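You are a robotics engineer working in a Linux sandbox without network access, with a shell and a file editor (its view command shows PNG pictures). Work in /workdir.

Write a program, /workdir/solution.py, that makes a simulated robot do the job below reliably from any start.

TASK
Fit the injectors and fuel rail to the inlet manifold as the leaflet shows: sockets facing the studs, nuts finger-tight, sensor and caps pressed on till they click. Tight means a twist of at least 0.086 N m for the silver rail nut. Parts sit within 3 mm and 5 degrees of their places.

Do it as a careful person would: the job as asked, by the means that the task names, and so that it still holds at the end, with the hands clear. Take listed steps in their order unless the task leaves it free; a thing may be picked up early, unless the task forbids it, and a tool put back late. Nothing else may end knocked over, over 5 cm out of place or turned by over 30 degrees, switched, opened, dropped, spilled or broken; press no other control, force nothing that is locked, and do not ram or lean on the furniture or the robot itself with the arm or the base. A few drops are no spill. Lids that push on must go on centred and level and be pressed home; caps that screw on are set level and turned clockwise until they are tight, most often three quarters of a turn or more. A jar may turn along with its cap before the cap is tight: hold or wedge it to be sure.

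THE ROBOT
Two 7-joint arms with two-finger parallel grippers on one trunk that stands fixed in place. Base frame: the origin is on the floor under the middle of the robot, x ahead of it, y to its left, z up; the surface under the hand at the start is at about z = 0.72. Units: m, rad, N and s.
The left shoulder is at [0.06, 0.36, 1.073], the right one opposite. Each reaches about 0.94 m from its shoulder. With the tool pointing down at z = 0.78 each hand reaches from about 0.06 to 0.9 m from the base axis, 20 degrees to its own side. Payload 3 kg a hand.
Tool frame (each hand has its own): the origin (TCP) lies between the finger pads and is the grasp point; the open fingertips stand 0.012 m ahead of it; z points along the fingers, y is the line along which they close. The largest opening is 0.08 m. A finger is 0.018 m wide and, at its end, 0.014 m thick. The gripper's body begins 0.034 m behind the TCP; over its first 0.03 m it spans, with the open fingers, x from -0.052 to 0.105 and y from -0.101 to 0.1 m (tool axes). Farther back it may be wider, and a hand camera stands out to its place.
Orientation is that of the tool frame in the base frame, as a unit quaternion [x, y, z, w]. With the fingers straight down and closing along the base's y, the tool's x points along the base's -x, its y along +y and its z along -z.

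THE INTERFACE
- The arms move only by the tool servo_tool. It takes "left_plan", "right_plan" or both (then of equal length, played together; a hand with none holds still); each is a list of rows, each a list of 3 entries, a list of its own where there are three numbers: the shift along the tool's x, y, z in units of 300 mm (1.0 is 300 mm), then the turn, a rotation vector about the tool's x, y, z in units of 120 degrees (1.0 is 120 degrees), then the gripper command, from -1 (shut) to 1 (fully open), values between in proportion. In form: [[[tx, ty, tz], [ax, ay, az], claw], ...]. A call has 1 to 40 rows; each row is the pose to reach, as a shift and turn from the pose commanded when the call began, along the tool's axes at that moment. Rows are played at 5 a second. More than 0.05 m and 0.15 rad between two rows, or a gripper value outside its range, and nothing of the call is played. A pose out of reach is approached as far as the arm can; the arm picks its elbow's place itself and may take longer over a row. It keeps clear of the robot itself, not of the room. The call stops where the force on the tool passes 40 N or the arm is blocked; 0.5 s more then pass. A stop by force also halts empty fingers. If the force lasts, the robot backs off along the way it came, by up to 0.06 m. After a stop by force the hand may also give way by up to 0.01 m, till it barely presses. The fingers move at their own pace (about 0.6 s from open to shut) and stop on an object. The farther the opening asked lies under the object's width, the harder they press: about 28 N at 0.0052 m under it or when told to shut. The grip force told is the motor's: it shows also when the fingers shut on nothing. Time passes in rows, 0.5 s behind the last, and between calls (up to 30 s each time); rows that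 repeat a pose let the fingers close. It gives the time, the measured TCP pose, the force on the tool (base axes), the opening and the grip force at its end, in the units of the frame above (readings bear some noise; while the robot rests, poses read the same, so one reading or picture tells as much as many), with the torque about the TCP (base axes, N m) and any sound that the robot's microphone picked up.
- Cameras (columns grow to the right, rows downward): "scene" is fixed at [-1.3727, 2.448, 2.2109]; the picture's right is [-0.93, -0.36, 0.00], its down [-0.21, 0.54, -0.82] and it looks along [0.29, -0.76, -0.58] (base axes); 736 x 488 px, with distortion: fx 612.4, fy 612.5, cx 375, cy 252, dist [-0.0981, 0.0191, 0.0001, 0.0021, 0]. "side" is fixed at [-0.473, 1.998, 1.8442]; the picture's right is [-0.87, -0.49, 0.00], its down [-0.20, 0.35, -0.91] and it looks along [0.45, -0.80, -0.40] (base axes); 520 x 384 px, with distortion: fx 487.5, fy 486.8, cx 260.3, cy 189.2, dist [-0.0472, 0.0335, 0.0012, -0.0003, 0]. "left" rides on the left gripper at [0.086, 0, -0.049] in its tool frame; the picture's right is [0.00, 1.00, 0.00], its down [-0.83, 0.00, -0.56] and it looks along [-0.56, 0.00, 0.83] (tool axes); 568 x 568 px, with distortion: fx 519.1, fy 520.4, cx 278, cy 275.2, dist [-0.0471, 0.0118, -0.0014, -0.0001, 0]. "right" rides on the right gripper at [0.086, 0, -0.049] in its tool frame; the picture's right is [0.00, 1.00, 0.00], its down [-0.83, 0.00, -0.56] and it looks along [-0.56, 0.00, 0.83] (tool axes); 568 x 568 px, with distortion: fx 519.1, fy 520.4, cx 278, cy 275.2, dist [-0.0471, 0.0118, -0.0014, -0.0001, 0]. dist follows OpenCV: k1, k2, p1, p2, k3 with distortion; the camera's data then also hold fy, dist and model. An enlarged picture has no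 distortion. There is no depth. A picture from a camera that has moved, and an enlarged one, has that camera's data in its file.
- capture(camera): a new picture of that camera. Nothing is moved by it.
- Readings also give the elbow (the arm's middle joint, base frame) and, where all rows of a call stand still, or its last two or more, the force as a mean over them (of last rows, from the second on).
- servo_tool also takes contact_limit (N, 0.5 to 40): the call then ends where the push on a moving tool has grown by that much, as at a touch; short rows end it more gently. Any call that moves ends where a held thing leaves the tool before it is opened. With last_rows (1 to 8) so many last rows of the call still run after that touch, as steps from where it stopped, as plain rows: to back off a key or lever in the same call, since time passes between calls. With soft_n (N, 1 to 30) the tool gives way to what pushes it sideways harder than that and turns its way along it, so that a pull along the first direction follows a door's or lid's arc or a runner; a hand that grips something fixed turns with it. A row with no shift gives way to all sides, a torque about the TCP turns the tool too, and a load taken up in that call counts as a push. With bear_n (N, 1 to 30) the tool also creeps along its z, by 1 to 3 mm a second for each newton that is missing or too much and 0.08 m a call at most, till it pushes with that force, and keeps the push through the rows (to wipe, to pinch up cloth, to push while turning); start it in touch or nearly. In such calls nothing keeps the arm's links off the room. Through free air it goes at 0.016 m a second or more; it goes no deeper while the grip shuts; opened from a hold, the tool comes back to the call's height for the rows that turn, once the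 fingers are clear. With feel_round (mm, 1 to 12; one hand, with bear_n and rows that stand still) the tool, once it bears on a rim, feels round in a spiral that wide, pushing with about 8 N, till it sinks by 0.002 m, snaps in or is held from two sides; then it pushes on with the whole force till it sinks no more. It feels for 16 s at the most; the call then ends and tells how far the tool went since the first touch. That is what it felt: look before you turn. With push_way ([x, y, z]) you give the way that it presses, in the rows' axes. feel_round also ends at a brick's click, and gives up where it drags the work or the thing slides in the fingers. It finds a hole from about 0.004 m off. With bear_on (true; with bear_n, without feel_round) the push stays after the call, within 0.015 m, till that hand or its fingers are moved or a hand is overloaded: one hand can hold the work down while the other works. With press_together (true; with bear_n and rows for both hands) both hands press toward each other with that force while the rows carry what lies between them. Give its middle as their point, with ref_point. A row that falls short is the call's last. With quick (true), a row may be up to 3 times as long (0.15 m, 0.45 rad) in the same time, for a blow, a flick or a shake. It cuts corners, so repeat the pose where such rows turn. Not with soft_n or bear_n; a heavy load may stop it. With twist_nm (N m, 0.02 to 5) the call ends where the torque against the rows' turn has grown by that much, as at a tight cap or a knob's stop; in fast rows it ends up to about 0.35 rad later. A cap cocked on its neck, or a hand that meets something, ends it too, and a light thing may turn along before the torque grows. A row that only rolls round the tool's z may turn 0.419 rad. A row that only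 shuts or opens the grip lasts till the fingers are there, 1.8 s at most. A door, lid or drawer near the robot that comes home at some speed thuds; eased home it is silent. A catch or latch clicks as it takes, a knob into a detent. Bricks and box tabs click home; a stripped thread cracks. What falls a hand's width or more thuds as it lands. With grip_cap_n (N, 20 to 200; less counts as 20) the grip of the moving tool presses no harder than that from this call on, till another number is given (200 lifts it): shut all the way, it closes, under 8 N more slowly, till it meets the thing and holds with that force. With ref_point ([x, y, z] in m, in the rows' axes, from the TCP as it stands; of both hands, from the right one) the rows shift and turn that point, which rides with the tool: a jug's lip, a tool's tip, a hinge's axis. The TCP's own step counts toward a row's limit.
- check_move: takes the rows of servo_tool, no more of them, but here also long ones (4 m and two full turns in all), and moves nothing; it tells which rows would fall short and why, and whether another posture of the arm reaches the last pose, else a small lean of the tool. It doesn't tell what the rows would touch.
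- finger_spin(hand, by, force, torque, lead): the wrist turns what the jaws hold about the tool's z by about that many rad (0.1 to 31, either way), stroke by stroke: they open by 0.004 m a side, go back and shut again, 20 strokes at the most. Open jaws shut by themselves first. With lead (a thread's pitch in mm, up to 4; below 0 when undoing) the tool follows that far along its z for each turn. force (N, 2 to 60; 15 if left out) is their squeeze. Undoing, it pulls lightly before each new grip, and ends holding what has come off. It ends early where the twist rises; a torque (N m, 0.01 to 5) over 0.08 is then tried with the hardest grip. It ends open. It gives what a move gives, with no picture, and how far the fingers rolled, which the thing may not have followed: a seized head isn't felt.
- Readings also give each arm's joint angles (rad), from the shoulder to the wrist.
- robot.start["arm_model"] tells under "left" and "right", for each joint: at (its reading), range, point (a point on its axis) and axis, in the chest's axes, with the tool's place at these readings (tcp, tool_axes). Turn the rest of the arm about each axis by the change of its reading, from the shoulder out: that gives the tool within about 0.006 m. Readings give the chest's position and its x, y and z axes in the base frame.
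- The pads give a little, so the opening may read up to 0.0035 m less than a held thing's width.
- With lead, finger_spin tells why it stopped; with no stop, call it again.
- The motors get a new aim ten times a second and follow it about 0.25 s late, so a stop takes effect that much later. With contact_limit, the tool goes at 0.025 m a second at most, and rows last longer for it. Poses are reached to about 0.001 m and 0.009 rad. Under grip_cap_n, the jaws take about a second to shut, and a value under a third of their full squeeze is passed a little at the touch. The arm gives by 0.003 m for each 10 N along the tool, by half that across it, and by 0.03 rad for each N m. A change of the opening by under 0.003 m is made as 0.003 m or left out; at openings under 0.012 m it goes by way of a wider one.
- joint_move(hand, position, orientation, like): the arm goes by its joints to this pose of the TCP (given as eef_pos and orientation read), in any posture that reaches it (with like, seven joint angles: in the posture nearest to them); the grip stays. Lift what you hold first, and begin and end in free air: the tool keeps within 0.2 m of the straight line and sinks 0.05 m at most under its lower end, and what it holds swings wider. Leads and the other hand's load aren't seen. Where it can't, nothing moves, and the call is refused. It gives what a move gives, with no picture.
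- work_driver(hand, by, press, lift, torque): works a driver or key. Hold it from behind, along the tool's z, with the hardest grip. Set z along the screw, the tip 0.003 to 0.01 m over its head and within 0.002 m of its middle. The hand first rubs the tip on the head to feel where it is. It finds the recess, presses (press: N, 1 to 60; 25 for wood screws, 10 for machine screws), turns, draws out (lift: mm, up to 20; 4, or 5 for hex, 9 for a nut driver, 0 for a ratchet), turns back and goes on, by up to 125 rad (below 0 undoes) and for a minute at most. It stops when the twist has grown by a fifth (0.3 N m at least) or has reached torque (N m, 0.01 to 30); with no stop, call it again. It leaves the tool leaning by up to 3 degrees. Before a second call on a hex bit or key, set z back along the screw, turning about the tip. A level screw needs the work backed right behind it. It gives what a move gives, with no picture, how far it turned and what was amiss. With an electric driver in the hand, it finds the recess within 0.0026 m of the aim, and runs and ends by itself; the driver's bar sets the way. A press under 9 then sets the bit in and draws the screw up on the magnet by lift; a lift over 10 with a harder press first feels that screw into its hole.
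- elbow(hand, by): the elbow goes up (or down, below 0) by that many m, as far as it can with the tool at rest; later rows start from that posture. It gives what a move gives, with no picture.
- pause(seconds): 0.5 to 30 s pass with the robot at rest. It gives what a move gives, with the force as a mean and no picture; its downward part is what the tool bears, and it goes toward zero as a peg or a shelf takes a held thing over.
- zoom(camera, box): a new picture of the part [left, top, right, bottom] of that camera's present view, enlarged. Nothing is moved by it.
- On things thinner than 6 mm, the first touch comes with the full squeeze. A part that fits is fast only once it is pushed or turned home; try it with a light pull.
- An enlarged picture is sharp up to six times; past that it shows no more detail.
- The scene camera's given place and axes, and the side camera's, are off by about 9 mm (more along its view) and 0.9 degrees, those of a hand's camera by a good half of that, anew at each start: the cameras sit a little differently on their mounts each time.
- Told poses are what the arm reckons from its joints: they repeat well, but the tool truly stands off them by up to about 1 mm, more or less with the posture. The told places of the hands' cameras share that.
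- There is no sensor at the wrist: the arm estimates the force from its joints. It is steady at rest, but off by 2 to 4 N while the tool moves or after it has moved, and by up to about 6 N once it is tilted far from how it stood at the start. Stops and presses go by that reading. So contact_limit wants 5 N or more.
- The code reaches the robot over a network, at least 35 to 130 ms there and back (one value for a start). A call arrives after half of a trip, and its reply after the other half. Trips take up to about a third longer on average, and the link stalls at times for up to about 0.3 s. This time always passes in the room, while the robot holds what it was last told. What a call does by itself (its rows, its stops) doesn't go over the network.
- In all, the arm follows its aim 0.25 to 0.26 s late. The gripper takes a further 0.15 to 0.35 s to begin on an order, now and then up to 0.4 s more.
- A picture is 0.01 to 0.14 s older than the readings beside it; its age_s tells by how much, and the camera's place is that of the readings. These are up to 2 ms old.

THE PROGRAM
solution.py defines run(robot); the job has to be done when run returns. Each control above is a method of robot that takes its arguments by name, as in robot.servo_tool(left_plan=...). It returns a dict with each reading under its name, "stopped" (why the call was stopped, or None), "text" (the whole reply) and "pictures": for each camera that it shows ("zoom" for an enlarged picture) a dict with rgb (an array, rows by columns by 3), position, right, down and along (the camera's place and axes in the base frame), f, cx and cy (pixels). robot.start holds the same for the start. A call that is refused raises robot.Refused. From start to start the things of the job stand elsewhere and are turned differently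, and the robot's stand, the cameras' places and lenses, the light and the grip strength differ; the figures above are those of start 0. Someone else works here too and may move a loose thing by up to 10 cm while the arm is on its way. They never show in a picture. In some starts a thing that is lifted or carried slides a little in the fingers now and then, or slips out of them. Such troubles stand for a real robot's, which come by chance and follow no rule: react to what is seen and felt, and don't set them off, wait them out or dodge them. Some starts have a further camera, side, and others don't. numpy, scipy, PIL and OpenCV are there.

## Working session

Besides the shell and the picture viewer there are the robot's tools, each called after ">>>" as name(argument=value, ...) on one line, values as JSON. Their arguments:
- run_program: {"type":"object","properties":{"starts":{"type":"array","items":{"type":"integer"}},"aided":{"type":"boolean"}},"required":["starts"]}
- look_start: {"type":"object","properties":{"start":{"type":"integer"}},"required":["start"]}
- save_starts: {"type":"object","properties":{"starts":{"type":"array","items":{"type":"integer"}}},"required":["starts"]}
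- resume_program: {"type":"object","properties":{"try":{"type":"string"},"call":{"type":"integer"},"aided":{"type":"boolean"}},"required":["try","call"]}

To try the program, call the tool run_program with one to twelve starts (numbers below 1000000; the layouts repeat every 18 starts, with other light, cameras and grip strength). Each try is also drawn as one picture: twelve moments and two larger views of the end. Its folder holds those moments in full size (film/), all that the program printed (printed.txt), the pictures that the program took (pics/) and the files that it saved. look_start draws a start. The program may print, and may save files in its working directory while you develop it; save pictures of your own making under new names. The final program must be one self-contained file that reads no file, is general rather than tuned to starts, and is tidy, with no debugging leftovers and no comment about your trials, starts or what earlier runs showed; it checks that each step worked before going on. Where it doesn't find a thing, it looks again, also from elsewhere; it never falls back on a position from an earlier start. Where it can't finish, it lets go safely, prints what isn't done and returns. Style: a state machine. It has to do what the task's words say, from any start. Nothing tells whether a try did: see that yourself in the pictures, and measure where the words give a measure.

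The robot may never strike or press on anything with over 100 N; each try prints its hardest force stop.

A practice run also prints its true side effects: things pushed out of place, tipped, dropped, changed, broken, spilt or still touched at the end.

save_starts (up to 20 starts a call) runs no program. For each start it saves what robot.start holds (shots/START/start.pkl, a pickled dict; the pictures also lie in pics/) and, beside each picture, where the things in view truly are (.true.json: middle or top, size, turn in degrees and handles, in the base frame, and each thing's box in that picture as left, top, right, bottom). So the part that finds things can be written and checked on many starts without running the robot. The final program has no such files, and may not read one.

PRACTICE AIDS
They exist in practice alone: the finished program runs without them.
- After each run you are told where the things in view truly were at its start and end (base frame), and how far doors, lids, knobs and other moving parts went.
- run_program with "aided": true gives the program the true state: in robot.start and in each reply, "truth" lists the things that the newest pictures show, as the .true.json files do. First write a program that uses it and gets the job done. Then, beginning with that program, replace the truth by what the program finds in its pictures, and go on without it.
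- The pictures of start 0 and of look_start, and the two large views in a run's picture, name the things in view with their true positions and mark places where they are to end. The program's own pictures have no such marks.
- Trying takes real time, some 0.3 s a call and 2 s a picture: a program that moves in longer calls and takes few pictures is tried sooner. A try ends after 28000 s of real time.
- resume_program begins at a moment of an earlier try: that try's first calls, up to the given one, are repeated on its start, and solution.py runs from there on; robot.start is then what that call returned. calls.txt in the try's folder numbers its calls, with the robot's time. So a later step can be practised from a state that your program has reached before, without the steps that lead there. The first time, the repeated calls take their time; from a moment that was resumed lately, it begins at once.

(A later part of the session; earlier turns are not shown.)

```bash
cd /workdir && ls && ls src dev runs | head -100 && wc -l src/* && cat build.sh && cat src/a_geometry.py src/b_things.py
```

```text
build.sh
cache
dev
pics
runs
shots
solution.py
src
start0
dev:
base.py
cl.sh
col.py
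d3.py
d4.py
d5.py
d_man.py
d_man2.py
d_parts.py
dims.py
e1.py
fake.py
k1.py
lib.py
mont.py
ortho.py
pics.py
rect.py
rs.py
scan_all.sh
sh.py
t_cal.py
t_class.py
t_crop.py
t_dbg.py
t_hard.py
t_plan.py
t_scan.py
t_verify.py
tr.sh
tri.py
x_log.py
x_mech.py
x_probe.py
x_run.py
x_survey.py

runs:
002_start0
003_start0
004_start0
004_start1
005_start0
005_start1
005_start2
005_start3
005_start4
005_start5
005_start6
005_start7
005_start8
006_start10
006_start11
006_start12
006_start13
006_start14
006_start15
006_start16
006_start17
006_start9
007_start0
008_start0
009_start0
009_start15
010_start1
010_start2
010_start3
010_start4
010_start5
010_start6
010_start7
010_start8
011_start10
011_start11
011_start12
011_start13
011_start14
011_start16
011_start17
011_start9
012_start2
013_start2
014_start2
015_start21
015_start26
016_start21
016_start26
016_start31
016_start34

src:
a_geometry.py
b_things.py
c_vision.py
d_bench.py
e_motion.py
f_plan.py
g_job.py
  274 src/a_geometry.py
  172 src/b_things.py
  272 src/c_vision.py
  251 src/d_bench.py
  375 src/e_motion.py
  229 src/f_plan.py
  372 src/g_job.py
 1945 total
#!/bin/sh
cd /workdir; cat src/*.py "$@" > solution.py
"""Fit seals, injectors, spacers, fuel rail, nuts, caps and air sensor to the inlet manifold.

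The hand cameras find every thing by fitting a model of it to their pictures. A planner picks
grasps that the arms reach without touching anything, and a state machine takes the parts through
the leaflet's steps, checking each before it goes on.
"""
import itertools
import math
from collections import Counter, namedtuple
from dataclasses import dataclass, field
from functools import cache, cached_property

import cv2
import numpy as np
from scipy.spatial.transform import Rotation

MM = 1e-3
DEG = math.pi / 180
EX, EY, EZ = np.eye(3)


# ---------------------------------------------------------------------------------------------
# Poses (4 x 4 matrices) and shapes
# ---------------------------------------------------------------------------------------------

def norm(v):
    return np.linalg.norm(v, axis=-1)


def unit(v):
    v = np.asarray(v, float)
    return v / np.maximum(norm(v), 1e-12)[..., None]


def pose(rotation=None, place=(0, 0, 0)):
    T = np.eye(4)
    if rotation is not None:
        T[:3, :3] = rotation[:3, :3]
    T[:3, 3] = place
    return T


def shift(x=0.0, y=0.0, z=0.0):
    return pose(None, (x, y, z))


def turn(vector):
    return pose(cv2.Rodrigues(np.asarray(vector, float))[0])


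def nudge(x):
    """The pose that shifts by x[:3] and turns by the rotation vector x[3:6]."""
    return pose(turn(x[3:6]), x[:3])


def inverse(T):
    return pose(T[:3, :3].T, -T[:3, :3].T @ T[:3, 3])


def apply(T, points):
    return np.asarray(points) @ T[:3, :3].T + T[:3, 3]


def moved(T, by):
    """T shifted by a vector in the outer frame."""
    return pose(T, T[:3, 3] + by)


def rotation_vector(T):
    return Rotation.from_matrix(T[..., :3, :3]).as_rotvec()


def gap(A, B):
    """Distance and angle between two poses."""
    return norm(A[:3, 3] - B[:3, 3]), norm(rotation_vector(inverse(A) @ B))


def between(A, B, share):
    return pose(A @ turn(share * rotation_vector(inverse(A) @ B)), A[:3, 3] + share * (B[:3, 3] - A[:3, 3]))


def angle(a, b):
    return math.acos(np.clip(unit(a) @ unit(b), -1, 1))


def swing(a, b):
    """The least turn that takes the direction a to the direction b."""
    axis = np.cross(a, b)
    return turn((unit(axis) if norm(axis) > 1e-9 else frame_about(a)[:, 0]) * angle(a, b))


def frame_about(axis):
    """A rotation whose z is the given axis."""
    z = unit(axis)
    x = unit(np.cross(EY, z)) if abs(z[1]) < 0.9 else unit(np.cross(z, EZ))
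    return np.column_stack([x, np.cross(z, x), z])


def spins(count, over=2 * math.pi):
    return np.array([turn(EZ * over * k / count) for k in range(count)])


Solid = namedtuple('Solid', 'centre half radii colour corners')    # a box has no radii


class Shape:
    """A rigid body of cones and boxes, with the edges that a camera sees. It is built in mm."""

    def __init__(self, spacing=1.0):
        self.spacing = spacing
        self.solids = []
        self.creases = []       # (points, tangents, normal of the face that shows them, lift)
        self.sides = []         # (points on the axis, radii, axis, two normals that bound the side)

    def ring(self, base, axis, radius, height, facing=0, sunk=0.0):
        """A round edge; one that is sunk into a solid counts as lying that much farther out."""
        R = frame_about(axis)
        a = np.linspace(0, 2 * math.pi, max(16, round(2 * math.pi * radius / self.spacing)), endpoint=False)
        local = np.column_stack([radius * np.cos(a), radius * np.sin(a), np.full(len(a), height)])
        tangents = np.column_stack([-np.sin(a), np.cos(a), 0 * a]) @ R.T
        normal = np.tile(facing * R[:, 2], (len(a), 1))
        self.creases.append(((local @ R.T + base) * MM, tangents, normal, normal * sunk * MM))
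        return self

    def line(self, a, b):
        a, b = np.array(a, float), np.array(b, float)
        s = self._steps(norm(b - a))
        none = np.zeros((len(s), 3))
        self.creases.append(((a + s[:, None] * (b - a)) * MM, none + unit(b - a), none, none))
        return self

    def lathe(self, base, axis, profile, colour=None, rings=(), edges=True):
        """A body turned about an axis; the profile lists (radius, height) from the base on."""
        base, R = np.array(base, float), frame_about(axis)
        a = np.linspace(0, 2 * math.pi, 16, endpoint=False)
        circle = np.column_stack([np.cos(a), np.sin(a), 0 * a]) @ R.T
        for (r0, h0), (r1, h1) in zip(profile, profile[1:]):
            if h1 > h0:
                low, high, wide = base + R[:, 2] * h0, base + R[:, 2] * h1, max(r0, r1)
                self.solids.append(Solid(pose(R, (low + high) / 2 * MM), np.array([wide, wide, (h1 - h0) / 2]) * MM,
                                         (r0 * MM, r1 * MM), colour,
                                         np.vstack([low + r0 * circle, high + r1 * circle]) * MM))
                if edges and h1 - h0 > 2:
                    self._side(low, high, r0, r1)
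        for index in rings:
            self.ring(base, axis, *profile[index])
        return self

    def box(self, low, high, colour=None, fillet=0.0, edges=True, at=np.eye(4)):
        low, high = np.array(low, float), np.array(high, float)
        middle, half = (low + high) / 2, (high - low) / 2
        centre, size = at @ pose(None, middle * MM), (half - 0.3 * fillet) * MM
        corners = apply(centre, size * list(itertools.product((-1, 1), repeat=3)))
        self.solids.append(Solid(centre, size, None, colour, corners))
        R, origin = at[:3, :3], at[:3, 3] / MM
        for k, su, sv in itertools.product(range(3), (-1, 1), (-1, 1)) if edges else ():
            along, u, v = np.eye(3)[k], su * np.eye(3)[(k + 1) % 3], sv * np.eye(3)[(k + 2) % 3]
            a, b = (R @ (middle + (u + v + s * along) * (half - fillet)) + origin for s in (-1, 1))
            if fillet:
                self._side(a, b, fillet, fillet, (R @ u, R @ v))
            elif half[k] > 1.5:
                self.line(a, b)
        return self

    def _steps(self, length):
        count = max(2, round(length / self.spacing))
        return (np.arange(count) + 0.5) / count

    def _side(self, a, b, r0, r1, bounds=np.zeros((2, 3))):
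        s = self._steps(norm(b - a))
        self.sides.append(((a + s[:, None] * (b - a)) * MM, (r0 + s * (r1 - r0)) * MM,
                           np.tile(unit(b - a), (len(s), 1)), np.tile(bounds, (len(s), 1, 1))))

    @cached_property
    def corners(self):
        return np.vstack([solid.corners for solid in self.solids])

    @cached_property
    def middle(self):
        return (self.corners.min(0) + self.corners.max(0)) / 2

    @cached_property
    def radius(self):
        return norm(self.corners - self.middle).max()

    @cached_property
    def skin(self):
        """Points all over the surface, about 4 mm apart on small solids and more on large ones."""
        points = []
        for centre, half, radii, _, _ in self.solids:
            step = np.clip(np.median(half) / 2.2, 4 * MM, 16 * MM)
            axes = [np.linspace(-h, h, max(2, round(2 * h / step) + 1)) for h in half]
            grid = np.stack(np.meshgrid(*axes), -1).reshape(-1, 3)
            grid = grid[(np.abs(grid) > half - 1e-9).any(1)]
            if radii is not None:
                out = np.abs(grid[:, :2]).max(1) / half[0] * np.interp(grid[:, 2], (-half[2], half[2]), radii)
                grid[:, :2] = unit(grid[:, :2]) * out[:, None]
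            points.append(apply(centre, grid))
        return np.vstack(points)

    def edges(self, eye):
        """The edge points that face an eye, their tangents, and the points to test for being hidden."""
        found = []
        if self.creases:
            p, tangent, normal, lift = (np.concatenate(column) for column in zip(*self.creases))
            found.append((p, tangent, p + lift, ((eye - p) * normal).sum(1) >= 0))
        if self.sides:
            p, radius, axis, bounds = (np.concatenate(column) for column in zip(*self.sides))
            out = eye - p
            out -= axis * (out * axis).sum(1, keepdims=True)
            lean = np.minimum(radius / np.maximum(norm(out), 1e-9), 1)[:, None]
            for sign in (-1, 1):
                normal = lean * unit(out) + sign * np.sqrt(1 - lean ** 2) * np.cross(axis, unit(out))
                rim = p + radius[:, None] * normal
                facing = (np.einsum('nij,nj->ni', bounds, normal) >= 0).all(1) & (lean[:, 0] < 0.7)
                found.append((rim, axis, rim, facing))
        points, tangents, probes, facing = (np.concatenate(column) for column in zip(*found))
        return points[facing], tangents[facing], probes[facing]

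    def placed(self, T):
        return [solid._replace(centre=T @ solid.centre, corners=apply(T, solid.corners)) for solid in self.solids]


def hidden(solids, eye, points, slack=0.25 * MM):
    """Which points lie behind one of the solids, seen from the eye."""
    result = np.zeros(len(points), bool)
    if not len(points):
        return result
    middle = points.mean(0)
    sight, spread = middle - eye, norm(points - middle).max()
    for centre, half, radii, _, _ in solids:
        share = np.clip((centre[:3, 3] - eye) @ sight / (sight @ sight), 0, 1)
        if norm(eye + share * sight - centre[:3, 3]) > spread + norm(half):
            continue
        back = inverse(centre)
        start = apply(back, points)
        way = apply(back, eye) - start
        way[np.abs(way) < 1e-9] = 1e-9
        size = np.maximum(half - slack, 0.5 * half)
        t0, t1 = (-size - start) / way, (size - start) / way
        near, far = np.minimum(t0, t1), np.maximum(t0, t1)
        if radii is None:
            near, far = near.max(1), far.min(1)
        else:
            a = (way[:, :2] ** 2).sum(1)
            b = -(start[:, :2] * way[:, :2]).sum(1) / a
            reach = b * b - ((start[:, :2] ** 2).sum(1) - (min(radii) - slack) ** 2) / a
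            root = np.sqrt(np.maximum(reach, 0))
            near, far = np.maximum(near[:, 2], b - root), np.minimum(far[:, 2], b + root)
        result |= np.maximum(near, 0) < np.minimum(far, 1)
    return result


def distance(solids, points, limit=0.03):
    """The distance from each point to the nearest of the solids, up to a limit; below zero inside."""
    best = np.full(len(points), limit)
    columns = np.ascontiguousarray(points.T)
    least, most = columns.min(1, initial=np.inf), columns.max(1, initial=-np.inf)
    for centre, half, radii, _, corners in solids:
        low, high = corners.min(0) - limit, corners.max(0) + limit
        if (low > most).any() or (high < least).any():
            continue
        near = np.flatnonzero((columns[2] < high[2]) & (columns[0] > low[0]) & (columns[0] < high[0])
                              & (columns[1] > low[1]) & (columns[1] < high[1]))
        if not len(near):
            continue
        x, y, z = np.abs(centre[:3, :3].T @ (columns[:, near] - centre[:3, 3:]))
        out = np.array([x - half[0], y - half[1], z - half[2]] if radii is None
                       else [np.hypot(x, y) - half[0], z - half[2]])
        signed = np.sqrt((np.maximum(out, 0) ** 2).sum(0)) + np.minimum(out.max(0), 0)
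        best[near] = np.minimum(best[near], signed)
    return best


# ---------------------------------------------------------------------------------------------
# The things of the job
# ---------------------------------------------------------------------------------------------
# The manifold's frame lies on the bench under the middle boss; the studs stand toward -x, and y
# runs along the row of bosses. A part's frame lies in its lower end, with the same axes once the
# part is fitted.

NOTHING, GREEN, BLUE, RED, YELLOW, BLACK, GREY, METAL, PLATE, WOOD, PAPER = range(11)
ORIGIN = (0, 0, 0)
BOSSES = [(0, y) for y in (-78, 0, 78)]
STUDS = [(-40, y) for y in (-39, 39)]
PORT, NIPPLE, VALVE = (75, 60), (75, -60), (0, -88)
RACK_HOLES = [(35, y) for y in (215, 270, 325)]
BLOCK_HOLE = (35, 405)


def manifold_shape():
    shape = Shape(1.0)
    shape.box((-70, -135, 0), (110, 135, 6), PLATE)
    shape.box((-62, -112, 1), (-52, 112, 50), GREY, fillet=3)
    shape.lathe((75, 0, 36), EY, [(30, -105), (30, 95)], GREY)
    shape.lathe((75, 0, 36), EY, [(31, -125), (31, -105), (30, -105), (30, -104)], GREY, edges=False)
    shape.lathe((75, 0, 36), EY, [(26, -140), (26, -125)], GREY, edges=False)
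    shape.lathe((75, 0, 36), EY, [(31, 95), (31, 116)], GREY, edges=False)
    for x, y in itertools.product((-60, 100), (-125, 125)):
        shape.lathe((x, y, 0), EZ, [(7, 6), (7, 10)], GREY, edges=False)
    for x, y in BOSSES:
        shape.lathe((0, y, 26), EX, [(17, -52), (17, 75)], GREY)
        shape.lathe((x, y, 0), EZ, [(14, 26), (14, 56.5)], GREY)
        shape.lathe((x, y, 0), EZ, [(14, 56.5), (14, 60.5)], GREY, edges=False)
        shape.ring((x, y, 0), EZ, 9.9, 59.6, 1, sunk=1).ring((x, y, 0), EZ, 13.5, 60.5)
        shape.ring((-62, y, 26.3), -EX, 13.8, 0.05, 1)
    for x, y in STUDS:
        shape.lathe((x, y, 0), EZ, [(11, 6), (8.5, 109), (3.9, 109), (3.9, 154.1), (3, 155)], GREY, (1, 2, 4))
    shape.lathe((*PORT, 0), EZ, [(15, 36), (15, 80), (14.5, 80.5)], GREY, (2,))
    shape.ring((*PORT, 0), EZ, 6.8, 79.6, 1, sunk=1)
    shape.lathe((*NIPPLE, 0), EZ, [(9, 36), (9, 72)], GREY, (1,))
    shape.lathe((*NIPPLE, 0), EZ, [(3.6, 72), (3.6, 83), (2.6, 84)], YELLOW, (0, 1, 2))
    return shape


def holder_shape(low, high, holes, radius):
    shape = Shape(1.0).box(low, high, WOOD, fillet=0.6)
    for x, y in holes:
        shape.ring((x, y, 0), EZ, radius, high[2] - 1, 1, sunk=1).ring((x, y, 0), EZ, radius + 1, high[2], 1)
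    return shape


def leaflet_shape():
    """A tent card; its frame lies under the middle of the front edge, with x toward the back."""
    shape = Shape(5.0)
    for foot, run in ((0, 134), (193, -59)):
        shape.box((-1, -210, 0), (1, 210, math.hypot(run, 265)), PAPER,
                  at=shift(foot * MM) @ turn(EY * math.atan2(run, 265)))
    return shape


def bush_shape(radius, height, bore, colour):
    shape = Shape(0.4).lathe(ORIGIN, EZ, [(radius, 0.3), (radius, height - 0.3)], colour)
    for end, facing in ((0, -1), (height, 1)):
        shape.ring(ORIGIN, EZ, radius, end - 0.6 * facing)
        shape.ring(ORIGIN, EZ, bore, end - facing, facing, sunk=1)
    return shape


def cap_shape(colour):
    shape = Shape(0.4).lathe(ORIGIN, EZ, [(7.5, 0.3), (7.5, 16.6)], colour)
    shape.ring(ORIGIN, EZ, 7.5, 0.6).ring(ORIGIN, EZ, 7.5, 13).ring(ORIGIN, EZ, 6.6, 17, 1)
    return shape.ring(ORIGIN, EZ, 4, 0, -1)


def nut_shape():
    shape = Shape(0.4).lathe(ORIGIN, EZ, [(8.5, 0), (8.5, 1.5)], METAL, (0, 1))
    for spin in spins(3, math.pi):
        shape.box((-3.75, -6.5, 1.5), (3.75, 6.5, 11), METAL, edges=False, at=spin)
    corners = [apply(spin, (7.5, 0, 0)) for spin in spins(6)]
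    for a, b in zip(corners, corners[1:] + corners[:1]):
        shape.line(a + 11 * EZ, b + 11 * EZ).line(a + 2.5 * EZ, a + 11 * EZ)
    return shape.ring(ORIGIN, EZ, 4.25, 11, 1).ring(ORIGIN, EZ, 4.25, 0, -1)


def injector_shape():
    shape = Shape(0.5)
    shape.lathe(ORIGIN, EZ, [(3.5, 0), (4.55, 1.5), (4.55, 24), (8.3, 24), (8.3, 40)], METAL, (0, 3))
    shape.lathe(ORIGIN, EZ, [(8.5, 40), (8.5, 66.5)], BLUE, (0, 1))
    shape.lathe(ORIGIN, EZ, [(5.7, 66.5), (5.7, 78), (4.2, 80)], METAL, (2,))
    shape.ring(ORIGIN, EZ, 5.8, 73.5).ring(ORIGIN, EZ, 5.8, 76)
    return shape.box((-22, -7, 50.3), (-6, 7, 62.1), BLACK, fillet=1.5)


def sensor_shape():
    shape = Shape(0.5).lathe(ORIGIN, EZ, [(5.05, 0), (6.55, 2), (6.55, 13)], BLACK, (0,))
    shape.box((-11.9, -10.9, 13), (11.9, 10.9, 29), BLACK, fillet=2.5)
    return shape.box((-26, -7, 17), (-11, 7, 27), METAL, fillet=1.2)


def rail_shape():
    shape = Shape(1.0).box((-9.4, -100, 10.6), (9.4, 100, 28), YELLOW, fillet=2.5)
    for x, y in BOSSES:
        shape.lathe((x, y, 0), EZ, [(10.5, 0), (10.5, 11)], YELLOW, (0,))
    for x, y in STUDS:
        shape.box((-50, y - 10, 24), (-8, y + 10, 28), YELLOW, fillet=0.8).ring((x, y, 0), EZ, 4.7, 27.5, 1, sunk=1)
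    shape.lathe((*VALVE, 0), EZ, [(3.65, 28), (3.65, 39), (2.65, 40)], YELLOW, (0, 1, 2))
    return shape.lathe((0, 0, 19.2), EY, [(3.85, 100), (3.85, 122)], YELLOW, (1,))


def hand_shape():
    """The gripper's body with its camera and the wrist, in the tool frame."""
    shape = Shape()
    for x, y, front in ((16, 89, -34), (12, 96, -36), (20, 90, -38), (12, 102, -41), (18.5, 98, -46), (27, 25, -60)):
        shape.box((-x, -y, -112), (x, y, front), edges=False)
    shape.box((-51, -17, -80), (-20, 17, -44.5), edges=False)
    shape.box((-11.5, -12, -28), (11.5, 12, -4.5), edges=False, at=shift(82.5 * MM, 0, -51 * MM) @ turn(-0.6 * EY))
    shape.box((0, -7, -5), (75, 7, 5), edges=False, at=shift(25 * MM, 0, -95 * MM) @ turn(-0.45 * EY))
    shape.box((30, -28, -155), (92, 28, -112), edges=False, at=turn(45 * DEG * EZ))
    return shape.lathe(ORIGIN, EZ, [(48, -260), (48, -110)], edges=False)


def finger_shape():
    """The finger on the side of +y, with its pad at y = 0."""
    shape = Shape().box((-9, 0, -6), (9, 14, 12), edges=False)
    return shape.box((-9.5, 5, -15), (9.5, 20, -6), edges=False).box((-10.5, 8, -34), (10.5, 26, -15), edges=False)


MANIFOLD, LEAFLET, HAND, FINGER = manifold_shape(), leaflet_shape(), hand_shape(), finger_shape()
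RACK = holder_shape((15, 190, 0), (55, 350, 30), RACK_HOLES, 5)
BLOCK = holder_shape((15, 385, 0), (55, 425, 20), [BLOCK_HOLE], 7)


def finger_poses(opening):
    return [spin @ shift(0, opening / 2, 0) for spin in spins(2)]


@dataclass(eq=False)
class Kind:
    name: str
    count: int
    shape: Shape
    colour: int             # the colour that it is found by
    ups: list               # the directions in it that may point up while it rests
    symmetry: int = 1       # in so many turns about its z it looks the same
    reversible: bool = False

    @cached_property
    def key(self):
        """The middle of its body of that colour."""
        solids = [solid for solid in self.shape.solids if solid.colour == self.colour]
        return max(solids, key=lambda solid: solid.half.prod()).centre[:3, 3]

    @cached_property
    def rests(self):
        """Its poses on a level surface, with the key over the origin."""
        rests = []
        for up in self.ups:
            R = swing(up, EZ)
            x, y, _ = apply(R, self.key)
            rests.append(pose(R, (-x, -y, -apply(R, self.shape.corners)[:, 2].min())))
        return rests


ROUND = 24
SEAL = Kind('seal', 3, bush_shape(9.5, 12, 5, GREEN), GREEN, [EZ, EX], ROUND, reversible=True)
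INJECTOR = Kind('injector', 3, injector_shape(), BLUE, [(0.07, 1, 0), (0.07, -1, 0), -EX])
SPACER = Kind('spacer', 2, bush_shape(8.5, 30, 4.6, BLACK), BLACK, [EZ, EX], ROUND, reversible=True)
RAIL = Kind('fuel rail', 1, rail_shape(), YELLOW, [EZ, -EX])
NUT = Kind('rail nut', 2, nut_shape(), METAL, [EZ, -EZ, (0, 1, 0.21)], 6)
RED_CAP = Kind('red cap', 1, cap_shape(RED), RED, [EZ, -EZ, EX], ROUND)
YELLOW_CAP = Kind('yellow cap', 1, cap_shape(YELLOW), YELLOW, [EZ, -EZ, EX], ROUND)
SENSOR = Kind('air sensor', 1, sensor_shape(), BLACK, [EY, -EY, -EX, -EZ])
KINDS = [RAIL, INJECTOR, SEAL, RED_CAP, YELLOW_CAP, SENSOR, SPACER, NUT]
```

```bash
cd /workdir && cat src/c_vision.py
```

```text
# ---------------------------------------------------------------------------------------------
# Pictures, and fitting shapes to them
# ---------------------------------------------------------------------------------------------

class Camera:
    """What has been learnt about a hand camera: its place on the tool and its colour cast."""

    def __init__(self, mount):
        self.mount = mount
        self.cast = None


class View:
    """An undistorted picture from a hand camera."""

    def __init__(self, picture, camera, tool, opening):
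        self.rgb = picture['rgb'].astype(np.float32)
        self.f, self.centre = picture['f'], np.array([picture['cx'], picture['cy']])
        self.size = np.array(self.rgb.shape[1::-1])
        self.camera, self.tool = camera, tool
        self.fingers = [solid for T in finger_poses(opening) for solid in FINGER.placed(tool @ T)]

    @property
    def place(self):
        return self.tool @ self.camera.mount

    @property
    def eye(self):
        return self.place[:3, 3]

    def project(self, points):
        local = apply(inverse(self.place), points)
        depth = np.maximum(local[..., 2], 0.01)
        return local[..., :2] / depth[..., None] * self.f + self.centre, depth

    def rays(self, pixels):
        """Directions through pixels, of unit depth."""
        flat = (np.asarray(pixels) - self.centre) / self.f
        return np.concatenate([flat, np.ones_like(flat[..., :1])], -1) @ self.place[:3, :3].T

    def on_level(self, pixel, height):
        ray = self.rays(pixel)
        return self.eye + ray * (height - self.eye[2]) / min(ray[2], -1e-3)

    def frames(self, points, border=4):
        pixels, _ = self.project(points)
        return ((pixels > border) & (pixels < self.size - 1 - border)).all(-1)

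    def shows(self, point, blockers=(), border=4):
        return self.frames(point, border) and not hidden([*blockers, *self.fingers], self.eye, point[None])[0]

    @cached_property
    def tones(self):
        """Redness, blueness and brightness on a log scale, with the bench at zero."""
        level = np.log(cv2.GaussianBlur(self.rgb, (0, 0), 0.7) + 6)
        tones = np.dstack([level[..., 0] - level[..., 1], level[..., 2] - level[..., 1], level.max(-1)])
        some = tones[::4, ::4].reshape(-1, 3)
        cast, tolerance = ((0.06, -0.24), 0.15) if self.camera.cast is None else (self.camera.cast, 0.05)
        bench = (np.abs(some[:, :2] - cast) < tolerance).all(1)
        if bench.mean() > 0.3 or self.camera.cast is None:
            cast = np.median(some[bench, :2], 0) if bench.any() else np.array(cast)
            self.camera.cast = cast if self.camera.cast is None else self.camera.cast
        return tones - np.float32([*cast, np.percentile(some[:, 2], 65)])

    @cached_property
    def smooth(self):
        return cv2.GaussianBlur(np.sqrt(self.rgb + 8), (0, 0), 0.8)

    def steps(self, pixels, normals, reach):
        """Where the colour steps along lines through pixels: offsets in pixels, and weights."""
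        k = np.arange(-reach - 2, reach + 3, dtype=np.float32)
        line = pixels[:, None] + k[None, :, None] * normals[:, None]
        across = normals[:, None, ::-1] * (1.5, -1.5)
        profile = sum(cv2.remap(self.smooth, (line + s * across).astype(np.float32), None, cv2.INTER_LINEAR,
                                borderMode=cv2.BORDER_REPLICATE) for s in (-1, 0, 1)) / 3
        slope = norm(profile[:, 2:] - profile[:, :-2])
        a, b, c = slope[:, :-2], slope[:, 1:-1], slope[:, 2:]
        peak = (b > a) & (b >= c) & (b > 0.15)
        return k[2:-2] + np.where(peak, 0.5 * (a - c) / np.minimum(a - 2 * b + c, -1e-6), 0), peak * b * b / (b * b + 0.25)


def likeness(tones, colour):
    """How well pixels fit a colour, from -1 to 1."""
    red, blue, bright = np.moveaxis(tones, -1, 0)
    dull = np.minimum(0.3 - np.abs(red), 0.45 - blue + red) / 0.06
    if colour == GREEN:
        fit = np.minimum(-red - blue - 0.6, -red - 0.25) / 0.2
    elif colour == BLUE:
        fit = (blue - red - 1.0) / 0.1
    elif colour == RED:
        fit = (red - 0.6) / 0.15
    elif colour == YELLOW:
        fit = np.minimum(-blue - 2 * np.maximum(red, 0.08) - 0.02, red + 0.3) / 0.12
    elif colour == BLACK:
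        fit = np.minimum.reduce([(-bright - 0.4) / 0.15, (blue - 0.18 * bright - 0.22) / 0.05, (0.45 - blue + red) / 0.08])
    elif colour == PLATE:
        fit = np.minimum(blue - red - 0.42, 1.05 - blue + red) / 0.08
    elif colour == WOOD:
        fit = np.minimum(red - 0.09, -blue - 0.05) / 0.05
    elif colour == METAL:
        fit = np.minimum(np.maximum((blue - 0.065) / 0.035, -0.6), dull)
        fit = np.minimum(fit, np.maximum((bright + 1.0) / 0.25, 0))
    else:
        fit = np.minimum((blue - 0.05) / 0.03, dull if colour == GREY else 1)
    return np.clip(fit, -1, 1)


def paint(canvas, solids, pixels, depths, value=None):
    """Draw solids in their colours, far ones first, given their corners' pixels and depths."""
    ends = np.cumsum([0] + [len(solid.corners) for solid in solids])
    nearness = np.add.reduceat(depths, ends[:-1]) / np.diff(ends) if solids else []
    fine = np.clip(pixels * 16, -2e5, 2e5).round().astype(np.int32)
    for k in np.argsort(nearness)[::-1]:
        cv2.fillConvexPoly(canvas, cv2.convexHull(fine[ends[k]:ends[k + 1]]), value or solids[k].colour, shift=4)
    return canvas


def silhouette(view, solids, grow=0):
    """The pixels of a view that solids cover."""
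    mask = np.zeros(view.rgb.shape[:2], np.uint8)
    if solids:
        paint(mask, solids, *view.project(np.vstack([solid.corners for solid in solids])), value=1)
    return cv2.dilate(mask, np.ones((2 * grow + 1, 2 * grow + 1))) > 0


class Patch:
    """The piece of a view around a point, which tells how well a shape's colours lie on it."""

    def __init__(self, view, shape, point, slack, known=(), mask=None):
        self.view, self.shape, self.to_camera = view, shape, inverse(view.place)
        pixel, depth = view.project(point)
        half = (shape.radius + slack) * view.f / depth
        self.scale = min(2.0, 60 / half)
        self.origin, count = pixel - half, round(2 * half * self.scale)
        self.grain = depth / view.f / self.scale
        self.weight = 0.2 / depth
        self.area = (self.grain / MM) ** 2 * self.weight
        grid = np.stack(np.meshgrid(np.arange(count), np.arange(count)), -1) / self.scale + self.origin
        tones = cv2.remap(view.tones, grid.astype(np.float32), None, cv2.INTER_LINEAR)
        front = (view.eye + view.rays(grid) * (depth - min(shape.radius, 12 * MM))).reshape(-1, 3)
        self.open = (((grid > 0) & (grid < view.size - 1)).all(-1)
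                     & ~hidden([*known, *view.fingers], view.eye, front).reshape(count, count))
        if mask is not None:
            self.open &= cv2.remap(mask.astype(np.uint8), grid.astype(np.float32), None, cv2.INTER_NEAREST) > 0
        self.behind = np.zeros((count, count), np.uint8)
        for low in (True, False):
            if solids := [solid for solid in known if (solid.colour == PLATE) == low]:
                paint(self.behind, solids, *self._project(np.vstack([solid.corners for solid in solids]), np.eye(4)))
        self.fits = np.zeros((PAPER + 1, count, count), np.float32)
        for colour in {solid.colour for solid in shape.solids}:
            taken = np.isin(self.behind, (GREY, METAL, PAPER) if colour in (GREY, METAL, PAPER) else colour)
            self.fits[colour] = likeness(tones, colour) * self.open * ~taken
        self.bare = np.abs(tones[..., 1]) < 0.09
        self.index = np.arange(count * count)

    def _project(self, points, T):
        local = apply(self.to_camera @ T, points)
        depth = np.maximum(local[:, 2], 0.01)
        return (local[:, :2] / depth[:, None] * self.view.f + self.view.centre - self.origin) * self.scale, depth

    def _labels(self, T):
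        return paint(np.zeros(self.open.shape, np.uint8), self.shape.solids, *self._project(self.shape.corners, T))

    def score(self, T):
        labels = self._labels(T).ravel()
        return self.fits.ravel()[labels.astype(np.intp) * len(labels) + self.index].sum() * self.area

    def best_score(self, T):
        """What the score would be if all that shows of the shape had its colours, and how much shows."""
        covered = self._labels(T) > 0
        return (covered & self.open).sum() * self.area, (covered & self.open).sum() / max(covered.sum(), 1)

    def spill(self, T, colour):
        """The share of a band round the shape that has its colour too, or is neither bench nor a known thing."""
        away = cv2.distanceTransform((self._labels(T) == 0).astype(np.uint8), cv2.DIST_L2, 3) * self.grain
        band = (away > 2 * MM) & (away < 5 * MM) & self.open
        return ((self.fits[colour] > 0) | (~self.bare & (self.behind == 0)))[band].sum() / max(band.sum(), 1)


def climb(patches, T, pivot, axes, step, finest=0.2 * MM, outer=np.eye(4)):
    """Shift and turn a shape along some axes of an outer frame while its colours fit better."""
    lever = 0.6 * patches[0].shape.radius
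    best = sum(patch.score(T) for patch in patches)
    while step >= finest:
        for _ in range(12):
            before = best
            for axis in axes:
                for sign in (1, -1):
                    frame = pose(outer, apply(T, pivot))
                    trial = frame @ nudge(np.eye(6)[axis] * sign * (step if axis < 3 else step / lever)) @ inverse(frame) @ T
                    score = sum(patch.score(trial) for patch in patches)
                    if score > best:
                        best, T = score, trial
                        break
            if best == before:
                break
        step /= 2
    return best, T


def quality(patches, T):
    """How well a shape's colours fit, from -1 to 1."""
    return sum(patch.score(T) for patch in patches) / max(sum(patch.best_score(T)[0] for patch in patches), 1.0)


def edge_terms(view, shape, T, blockers, blur):
    """For each edge point in sight: its place, how its pixel follows a shift, and the steps near it."""
    eye, back = view.eye, inverse(T)
    points, tangents, probes = shape.edges(apply(back, eye))
    points, tangents, probes = apply(T, points), tangents @ T[:3, :3].T, apply(T, probes)
    keep = np.flatnonzero(view.frames(points, 6))
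    keep = keep[~hidden([*shape.placed(T), *blockers, *view.fingers], eye, probes[keep])]
    if len(keep) < 5:
        return None
    pixels, depth = view.project(points[keep])
    normals = unit((view.project(points[keep] + 1e-4 * tangents[keep])[0] - pixels)[:, ::-1] * (1, -1))
    scale = view.f / depth
    slope = np.column_stack([normals, -(normals * (pixels - view.centre)).sum(1) / view.f]) * scale[:, None]
    width = np.maximum(blur * scale, 0.7)
    return points[keep], slope @ view.place[:3, :3].T, width, view.steps(pixels, normals, min(60, math.ceil(3 * width.max()) + 1))


def lever_terms(points, slopes, frame):
    """How the pixels follow a small shift and turn in a frame."""
    slopes = slopes @ frame[:3, :3]
    return np.hstack([slopes, np.cross(apply(inverse(frame), points), slopes)])


def fit_edges(shape, T, views, spread, blur, frame=None, blockers=(), calibrate=False):
    """Move a shape till its edges lie on the pictures'; give its pose and the share of edges found.

    spread is how far it may shift (mm) and turn (degrees) in the frame, blur how far off the edges
    may be at first. To calibrate, the camera's mount and each view's own small error move too.
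    """
    frame = pose(None, apply(T, shape.middle)) if frame is None else frame
    units = np.array([MM] * 3 + [DEG] * 3)
    sigma = np.maximum(spread, 1e-3) * units
    if calibrate:
        sigma = np.concatenate([sigma, (4, 4, 10, 0.6, 0.6, 0.6) * units] + [(0.3, 0.3, 0.3, 0.03, 0.03, 0.03) * units] * len(views))
    x, start, found = np.zeros(len(sigma)), T, 0.0
    mount = views[0].camera.mount
    for width in np.geomspace(blur, 0.12 * MM, round(2 * math.log(blur / MM) + 6)):
        terms = []
        for k, view in enumerate(views):
            if (seen := edge_terms(view, shape, T, blockers, width)) is not None:
                points, slopes, widths, (offsets, weights) = seen
                J = np.zeros((len(points), len(x)))
                J[:, :6] = lever_terms(points, slopes, frame)
                if calibrate:
                    J[:, 6:12] = J[:, 12 + 6 * k:18 + 6 * k] = -lever_terms(points, slopes, view.place)
                    offsets = offsets - (J[:, 12:] @ x[12:])[:, None]
                terms.append((J, widths, offsets, weights))
        if not terms:
            return start, 0.0
        dx = np.zeros(len(x))
        for _ in range(6):
            H, g, shares = np.diag(sigma ** -2.0), -x / sigma ** 2, []
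            for J, widths, offsets, weights in terms:
                near = weights * np.exp(-0.5 * ((offsets - (J @ dx)[:, None]) / widths[:, None]) ** 2)
                total = near.sum(1)
                weight = total / (total + 0.15) / widths ** 2 * shape.spacing / 6
                H += J.T @ (J * weight[:, None])
                g += J.T @ (weight * (near * offsets).sum(1) / np.maximum(total, 1e-9))
                shares.append(near.max(1))
            dx = np.linalg.solve(H, g)
        x += dx
        T, found = frame @ nudge(x[:6]) @ inverse(frame) @ start, np.concatenate(shares).mean()
        if calibrate:
            views[0].camera.mount = mount @ nudge(x[6:12])
    return T, found
```

```bash
cd /workdir && cat src/d_bench.py
```

```text
# ---------------------------------------------------------------------------------------------
# What is where on the bench
# ---------------------------------------------------------------------------------------------

BENCH_HEIGHT = 0.72
LEVEL, FREE = (0, 1, 5), range(6)


@dataclass(eq=False)
class Part:
    kind: Kind
    pose: np.ndarray
    views: list = field(default_factory=list)
    trust: float = 1.0      # how well it fits its pictures
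    merit: float = 0.0      # how much of them it explains
    fitted: bool = False
    standing: bool = False  # in a hole or on a peg
    inspected: bool = False
    clicked: bool = False

    @property
    def point(self):
        return apply(self.pose, self.kind.key)

    @property
    def solids(self):
        return self.kind.shape.placed(self.pose)


def blobs(mask):
    """The middles and areas of the connected pieces of a mask."""
    mask = cv2.morphologyEx(mask.astype(np.uint8), cv2.MORPH_OPEN, np.ones((3, 3)))
    _, _, stats, middles = cv2.connectedComponentsWithStats(mask)
    return list(zip(middles[1:], stats[1:, cv2.CC_STAT_AREA]))


def pixels_of(mask, step=4):
    return np.argwhere(mask[::step, ::step])[:, ::-1] * float(step)


class Bench:
    """The bench top with the manifold, its holders, the leaflet and the parts."""

    def __init__(self):
        self.height = BENCH_HEIGHT
        self.outline = self.manifold = self.leaflet = None
        self.parts = []
        self.refuted = []       # where a closer look has shown no part

    @property
    def fixture(self):
        if self.manifold is None:
            return []
        return [solid for shape in (MANIFOLD, RACK, BLOCK) for solid in shape.placed(self.manifold)]

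    @property
    def card(self):
        return [] if self.leaflet is None else LEAFLET.placed(self.leaflet)

    def solids(self, without=None):
        return self.fixture + self.card + [solid for part in self.parts if part is not without for solid in part.solids]

    def loose(self, kind):
        return [part for part in self.parts if part.kind is kind and not part.fitted]

    def missing(self, kind):
        return kind.count - sum(part.kind is kind for part in self.parts)

    def ground(self, view, pixels):
        rays = view.rays(pixels)
        return view.eye + rays * ((self.height - view.eye[2]) / np.minimum(rays[..., 2:], -1e-3))

    def top_mask(self, view):
        """The pixels whose rays end on the bench top."""
        points = self.ground(view, np.stack(np.meshgrid(*(np.arange(0, n, 8.0) + 4 for n in view.size)), -1))
        sides = np.roll(self.outline, -1, 0) - self.outline
        to = points[..., None, :2] - self.outline
        inside = (sides[:, 0] * to[..., 1] - sides[:, 1] * to[..., 0] >= 0).all(-1)
        return cv2.resize(inside.astype(np.uint8), tuple(view.size), interpolation=cv2.INTER_NEAREST) > 0

    def find_outline(self, views):
        points = []
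        for view in views:
            plain = (np.abs(view.tones[..., :2]) < 0.05).all(-1).astype(np.uint8)
            plain = cv2.morphologyEx(cv2.medianBlur(plain, 5), cv2.MORPH_OPEN, np.ones((31, 31)))
            points.append(self.ground(view, pixels_of(plain))[:, :2])
        points = np.vstack(points)
        self.outline = cv2.convexHull(points[norm(points) < 1.6].astype(np.float32))[:, 0].astype(float)

    def find_large(self, shape, colour, views, starts):
        """Place a large thing that stands on the bench where most of its colour is seen."""
        masks = [self.top_mask(view) & ~silhouette(view, self.fixture + view.fingers, 8) for view in views]
        seen = [self.ground(view, pixels_of(cv2.medianBlur(((likeness(view.tones, colour) > 0) & mask).astype(np.uint8), 15)))
                for view, mask in zip(views, masks)]
        if sum(map(len, seen)) < 300:
            return None
        middle = np.median(np.vstack(seen), 0)
        best = np.argsort([-(norm(points - middle) < shape.radius).sum() for points in seen])[:3]
        patches = [Patch(views[k], shape, middle, 0.08, mask=masks[k]) for k in best]
        poses = [pose(None, middle) @ spin @ shift(-x) for spin in spins(18) for x in starts]
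        poses.sort(key=lambda T: -sum(patch.score(T) for patch in patches))
        _, T = max((climb(patches, T, shape.middle, LEVEL, 32 * MM, 1 * MM) for T in poses[:6]), key=lambda found: found[0])
        return T if quality(patches, T) > 0.4 else None

    def patches(self, kind, point, views, part=None, slack=8 * MM):
        known = self.solids(part)
        ahead = [(view, point + unit(view.eye - point) * 12 * MM) for view in views]
        near = sorted((view for view, front in ahead if view.shows(front, known)), key=lambda view: norm(view.eye - point))
        slack += norm(kind.key - kind.shape.middle)
        return [Patch(view, kind.shape, point, slack, known) for view in near[:3]]

    def leans(self, kind, T):
        """Whether a part may rest on the manifold or a holder and not just on the bench."""
        return distance(self.fixture, apply(T, kind.shape.skin)).min() < 1.5 * MM

    def explain(self, kind, view, pixel, views):
        """The part of a kind that best explains a blob."""
        options = []
        for point in self.seeds(kind, view, pixel, views):
            patches = self.patches(kind, point, views)
            raised = point[2] > self.height + 20 * MM or distance(self.fixture, point[None])[0] < 12 * MM
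            found = []
            for rest in kind.rests if patches else ():
                height = apply(rest, kind.key)[2]
                x, y, z = (point if raised else view.on_level(pixel, self.height + height)) - height * EZ
                upright = kind.symmetry > 1 and abs(rest[2, 2]) > 0.99
                poses = [shift(x, y, z) @ spin @ rest for spin in spins(1 if upright else 18)]
                if raised and not upright:
                    poses += [T @ shift(*kind.key) @ turn(tip * np.cross(rest[2, :3], EZ)) @ shift(*-kind.key)
                              for T in poses for tip in (-0.6, 0.6)]
                poses.sort(key=lambda T: -sum(patch.score(T) for patch in patches))
                found += [climb(patches, T, kind.key, FREE if raised else LEVEL, kind.shape.radius / 5, 0.4 * MM)
                          for T in poses[:2]]
            found.sort(key=lambda entry: -entry[0])
            options += [self.judge(kind, T, patches, raised) for score, T in found[:4] if score > max(0.8 * found[0][0], 0)]
        return max(options, key=lambda part: part.merit, default=None)

    def judge(self, kind, T, patches, raised, part=None):
        """Fit a part's edges, and weigh how well it then explains the pictures."""
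        views, blockers = [patch.view for patch in patches], self.solids(part)
        free = raised or self.leans(kind, T)
        spread = (2, 2, 3, 6, 6, 6) if free else (2, 2, 0.3, 0, 0, 6)
        if not free and kind is NUT:
            spread = (2, 2, 0.3, 0, 0, 30)
        T, found = fit_edges(kind.shape, T, views, spread, 1.5 * MM, blockers=blockers)
        shown = max(patch.best_score(T)[1] for patch in patches)
        spill = np.mean([patch.spill(T, kind.colour) for patch in patches])
        trust = (quality(patches, T) - spill) * min(1.0, shown / 0.6) * min(1.0, found / 0.5) ** 2
        area = sum(patch.score(T) for patch in patches) / sum(patch.weight * patch.best_score(T)[1] + 1e-6 for patch in patches)
        usual = angle(T[2, :3], kind.ups[0]) < 10 * DEG or kind.symmetry == 1
        merit = max(area, 0) * (found + 0.3) * (1 - spill) * (1.12 if usual else 1) * (0.95 if raised else 1)
        return Part(kind, T, views, trust, merit)

    def refit(self, part, views):
        """The part as new views, together with its old ones, show it; None if it isn't there."""
        kind = part.kind
        fresh = self.patches(kind, part.point, views, part)
        if not fresh:
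            return None
        raised = part.standing or part.fitted or self.leans(kind, part.pose)
        patches = self.patches(kind, part.point, views + part.views, part) if raised else fresh
        _, T = climb(patches, part.pose, kind.key, FREE if raised else LEVEL, 2 * MM)
        return self.judge(kind, T, patches, raised, part) if quality(fresh, T) > 0.2 else None

    def in_hand(self, part, view):
        """The pose of a held part, which may have slid or swung between the pads."""
        shape, guess, known = part.kind.shape, part.pose, self.solids(part)
        patches = [Patch(view, shape, apply(guess, shape.middle), 15 * MM, known)]
        down = unit(np.cross(view.tool[:3, 1], np.cross(-EZ, view.tool[:3, 1])))
        frame = pose(np.column_stack([np.cross(view.tool[:3, 1], down), view.tool[:3, 1], down]), view.tool[:3, 3])
        slid = max((climb(patches, moved(guess, by * down), apply(inverse(guess), frame[:3, 3]), (2, 4), 2 * MM, outer=frame)
                    for by in (0, 5 * MM, 10 * MM)), key=lambda found: found[0])[1]
        fits = [fit_edges(shape, T, [view], (1, 0.3, 1.5, 0.5, 4, 0.5), 1.5 * MM, frame, known) for T in (guess, slid)]
        merits = [2 * found + quality(patches, T) - doubt for (T, found), doubt in zip(fits, (0, 0.15))]
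        return fits[np.argmax(merits)][0]

    def near_seat(self, part, home, views):
        """The pose of a part that should sit at home, but may stand proud or turned; None if it isn't there."""
        shape, known = part.kind.shape, self.solids(part)
        patches = [Patch(view, shape, apply(home, shape.middle), 15 * MM, known) for view in views]
        proud = max((climb(patches, moved(home, by * EZ), part.kind.key, (2, 3, 4, 5), 2 * MM) for by in (0, 6 * MM, 12 * MM)),
                    key=lambda found: found[0])[1]
        spread = (0.7, 0.7, 2, 2, 2, 30 if part.kind is NUT else 5)
        starts = [home @ spin for spin in spins(3 if part.kind is NUT else 1, math.pi / 3)]
        fits = [fit_edges(shape, T, views, spread, 1.5 * MM, blockers=known) for T in (proud, *starts)]
        merits = [found + quality(patches, T) - 0.1 * (k == 0) for k, (T, found) in enumerate(fits)]
        return fits[np.argmax(merits)][0] if max(merits) > 0.45 else None

    def drift(self, view, shape):
        """By how much a close view shows the fixture off its known place, as the arm's own errors make it."""
        blockers = [solid for part in self.parts for solid in part.solids]
        T, found = fit_edges(shape, self.manifold, [view], (0.8, 0.8, 0.6, 0, 0, 0), 1.2 * MM, blockers=blockers)
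        return (T[:3, 3] - self.manifold[:3, 3]) * (found > 0.35)

    def seeds(self, kind, view, pixel, views):
        """Where along a blob's ray a part may be: on the bench, or on the fixture if other views agree."""
        low = view.on_level(pixel, self.height + apply(kind.rests[0], kind.key)[2])
        points = low + unit(view.eye - low) * np.arange(4, 170, 2)[:, None] * MM
        room = distance(self.fixture, points)
        if room.min() < 0:
            points, room = points[np.flatnonzero(room < 0)[-1]:], room[np.flatnonzero(room < 0)[-1]:]
        if not ((room > 3 * MM) & (room < 18 * MM)).any():
            return [low]
        points = points[(room > 3 * MM) & (room < 18 * MM)]
        votes = -points[:, 2]
        for other in views:
            pixels = other.project(points)[0][:, None] + list(itertools.product((-4, 0, 4), repeat=2))
            tones = cv2.remap(other.tones, pixels.astype(np.float32), None, cv2.INTER_LINEAR)
            votes = votes + (likeness(tones, kind.colour).mean(1) + 1) * other.frames(points)
        return [low, points[votes.argmax()]]

    def scan(self, views, fresh=None):
        """Add the parts that the views, or the fresh ones among them, show and that aren't known yet."""
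        fresh = fresh or views
        tops = [self.top_mask(view) & ~silhouette(view, self.card + view.fingers, 5) for view in fresh]
        for colour in (BLUE, YELLOW, GREEN, RED, BLACK, METAL):
            kinds = [kind for kind in KINDS if kind.colour == colour and (self.missing(kind) or self.loose(kind))]
            wanted = any(self.missing(kind) for kind in kinds)
            found = []
            for view, top in zip(fresh, tops) if kinds else ():
                skip = [solid for solid in self.fixture
                        if not wanted or colour in (BLACK, METAL) or solid.colour == colour]
                skip += [solid for part in self.parts for solid in part.solids]
                for pixel, area in blobs((likeness(view.tones, colour) > 0) & top & ~silhouette(view, skip, 3)):
                    found.append((area * (view.project(self.ground(view, pixel))[1] / view.f / MM) ** 2, pixel, view))
            for area, pixel, view in sorted(found, key=lambda blob: -blob[0]):
                column, row = pixel.round().astype(int)
                if silhouette(view, [solid for part in self.parts for solid in part.solids], 4)[row, column]:
                    continue
                options = [self.explain(kind, view, pixel, views) for kind in kinds
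                           if 0.1 < area / (math.pi * kind.shape.radius * min(kind.shape.radius, 12 * MM) / MM ** 2) < 2]
                if options := [part for part in options if part and part.trust > 0.2 and not self.is_decoy(part)]:
                    self.add(max(options, key=lambda part: part.merit), views)

    def is_decoy(self, part):
        return sum(kind is part.kind and norm(point - part.point) < 0.01 for kind, point in self.refuted) > 1

    def forget(self, part):
        self.parts.remove(part)
        self.refuted.append((part.kind, part.point))

    def add(self, part, views):
        """Enter a part; if there are too many of its kind, drop the one that is least sure."""
        self.parts.append(part)
        if self.missing(part.kind) < 0:
            def sureness(other):
                unseen = not any(view in other.views for view in views)
                return other.trust - (0.4 if unseen and norm(other.point - part.point) < 0.12 else 0)
            self.parts.remove(min(self.loose(part.kind), key=sureness))
```

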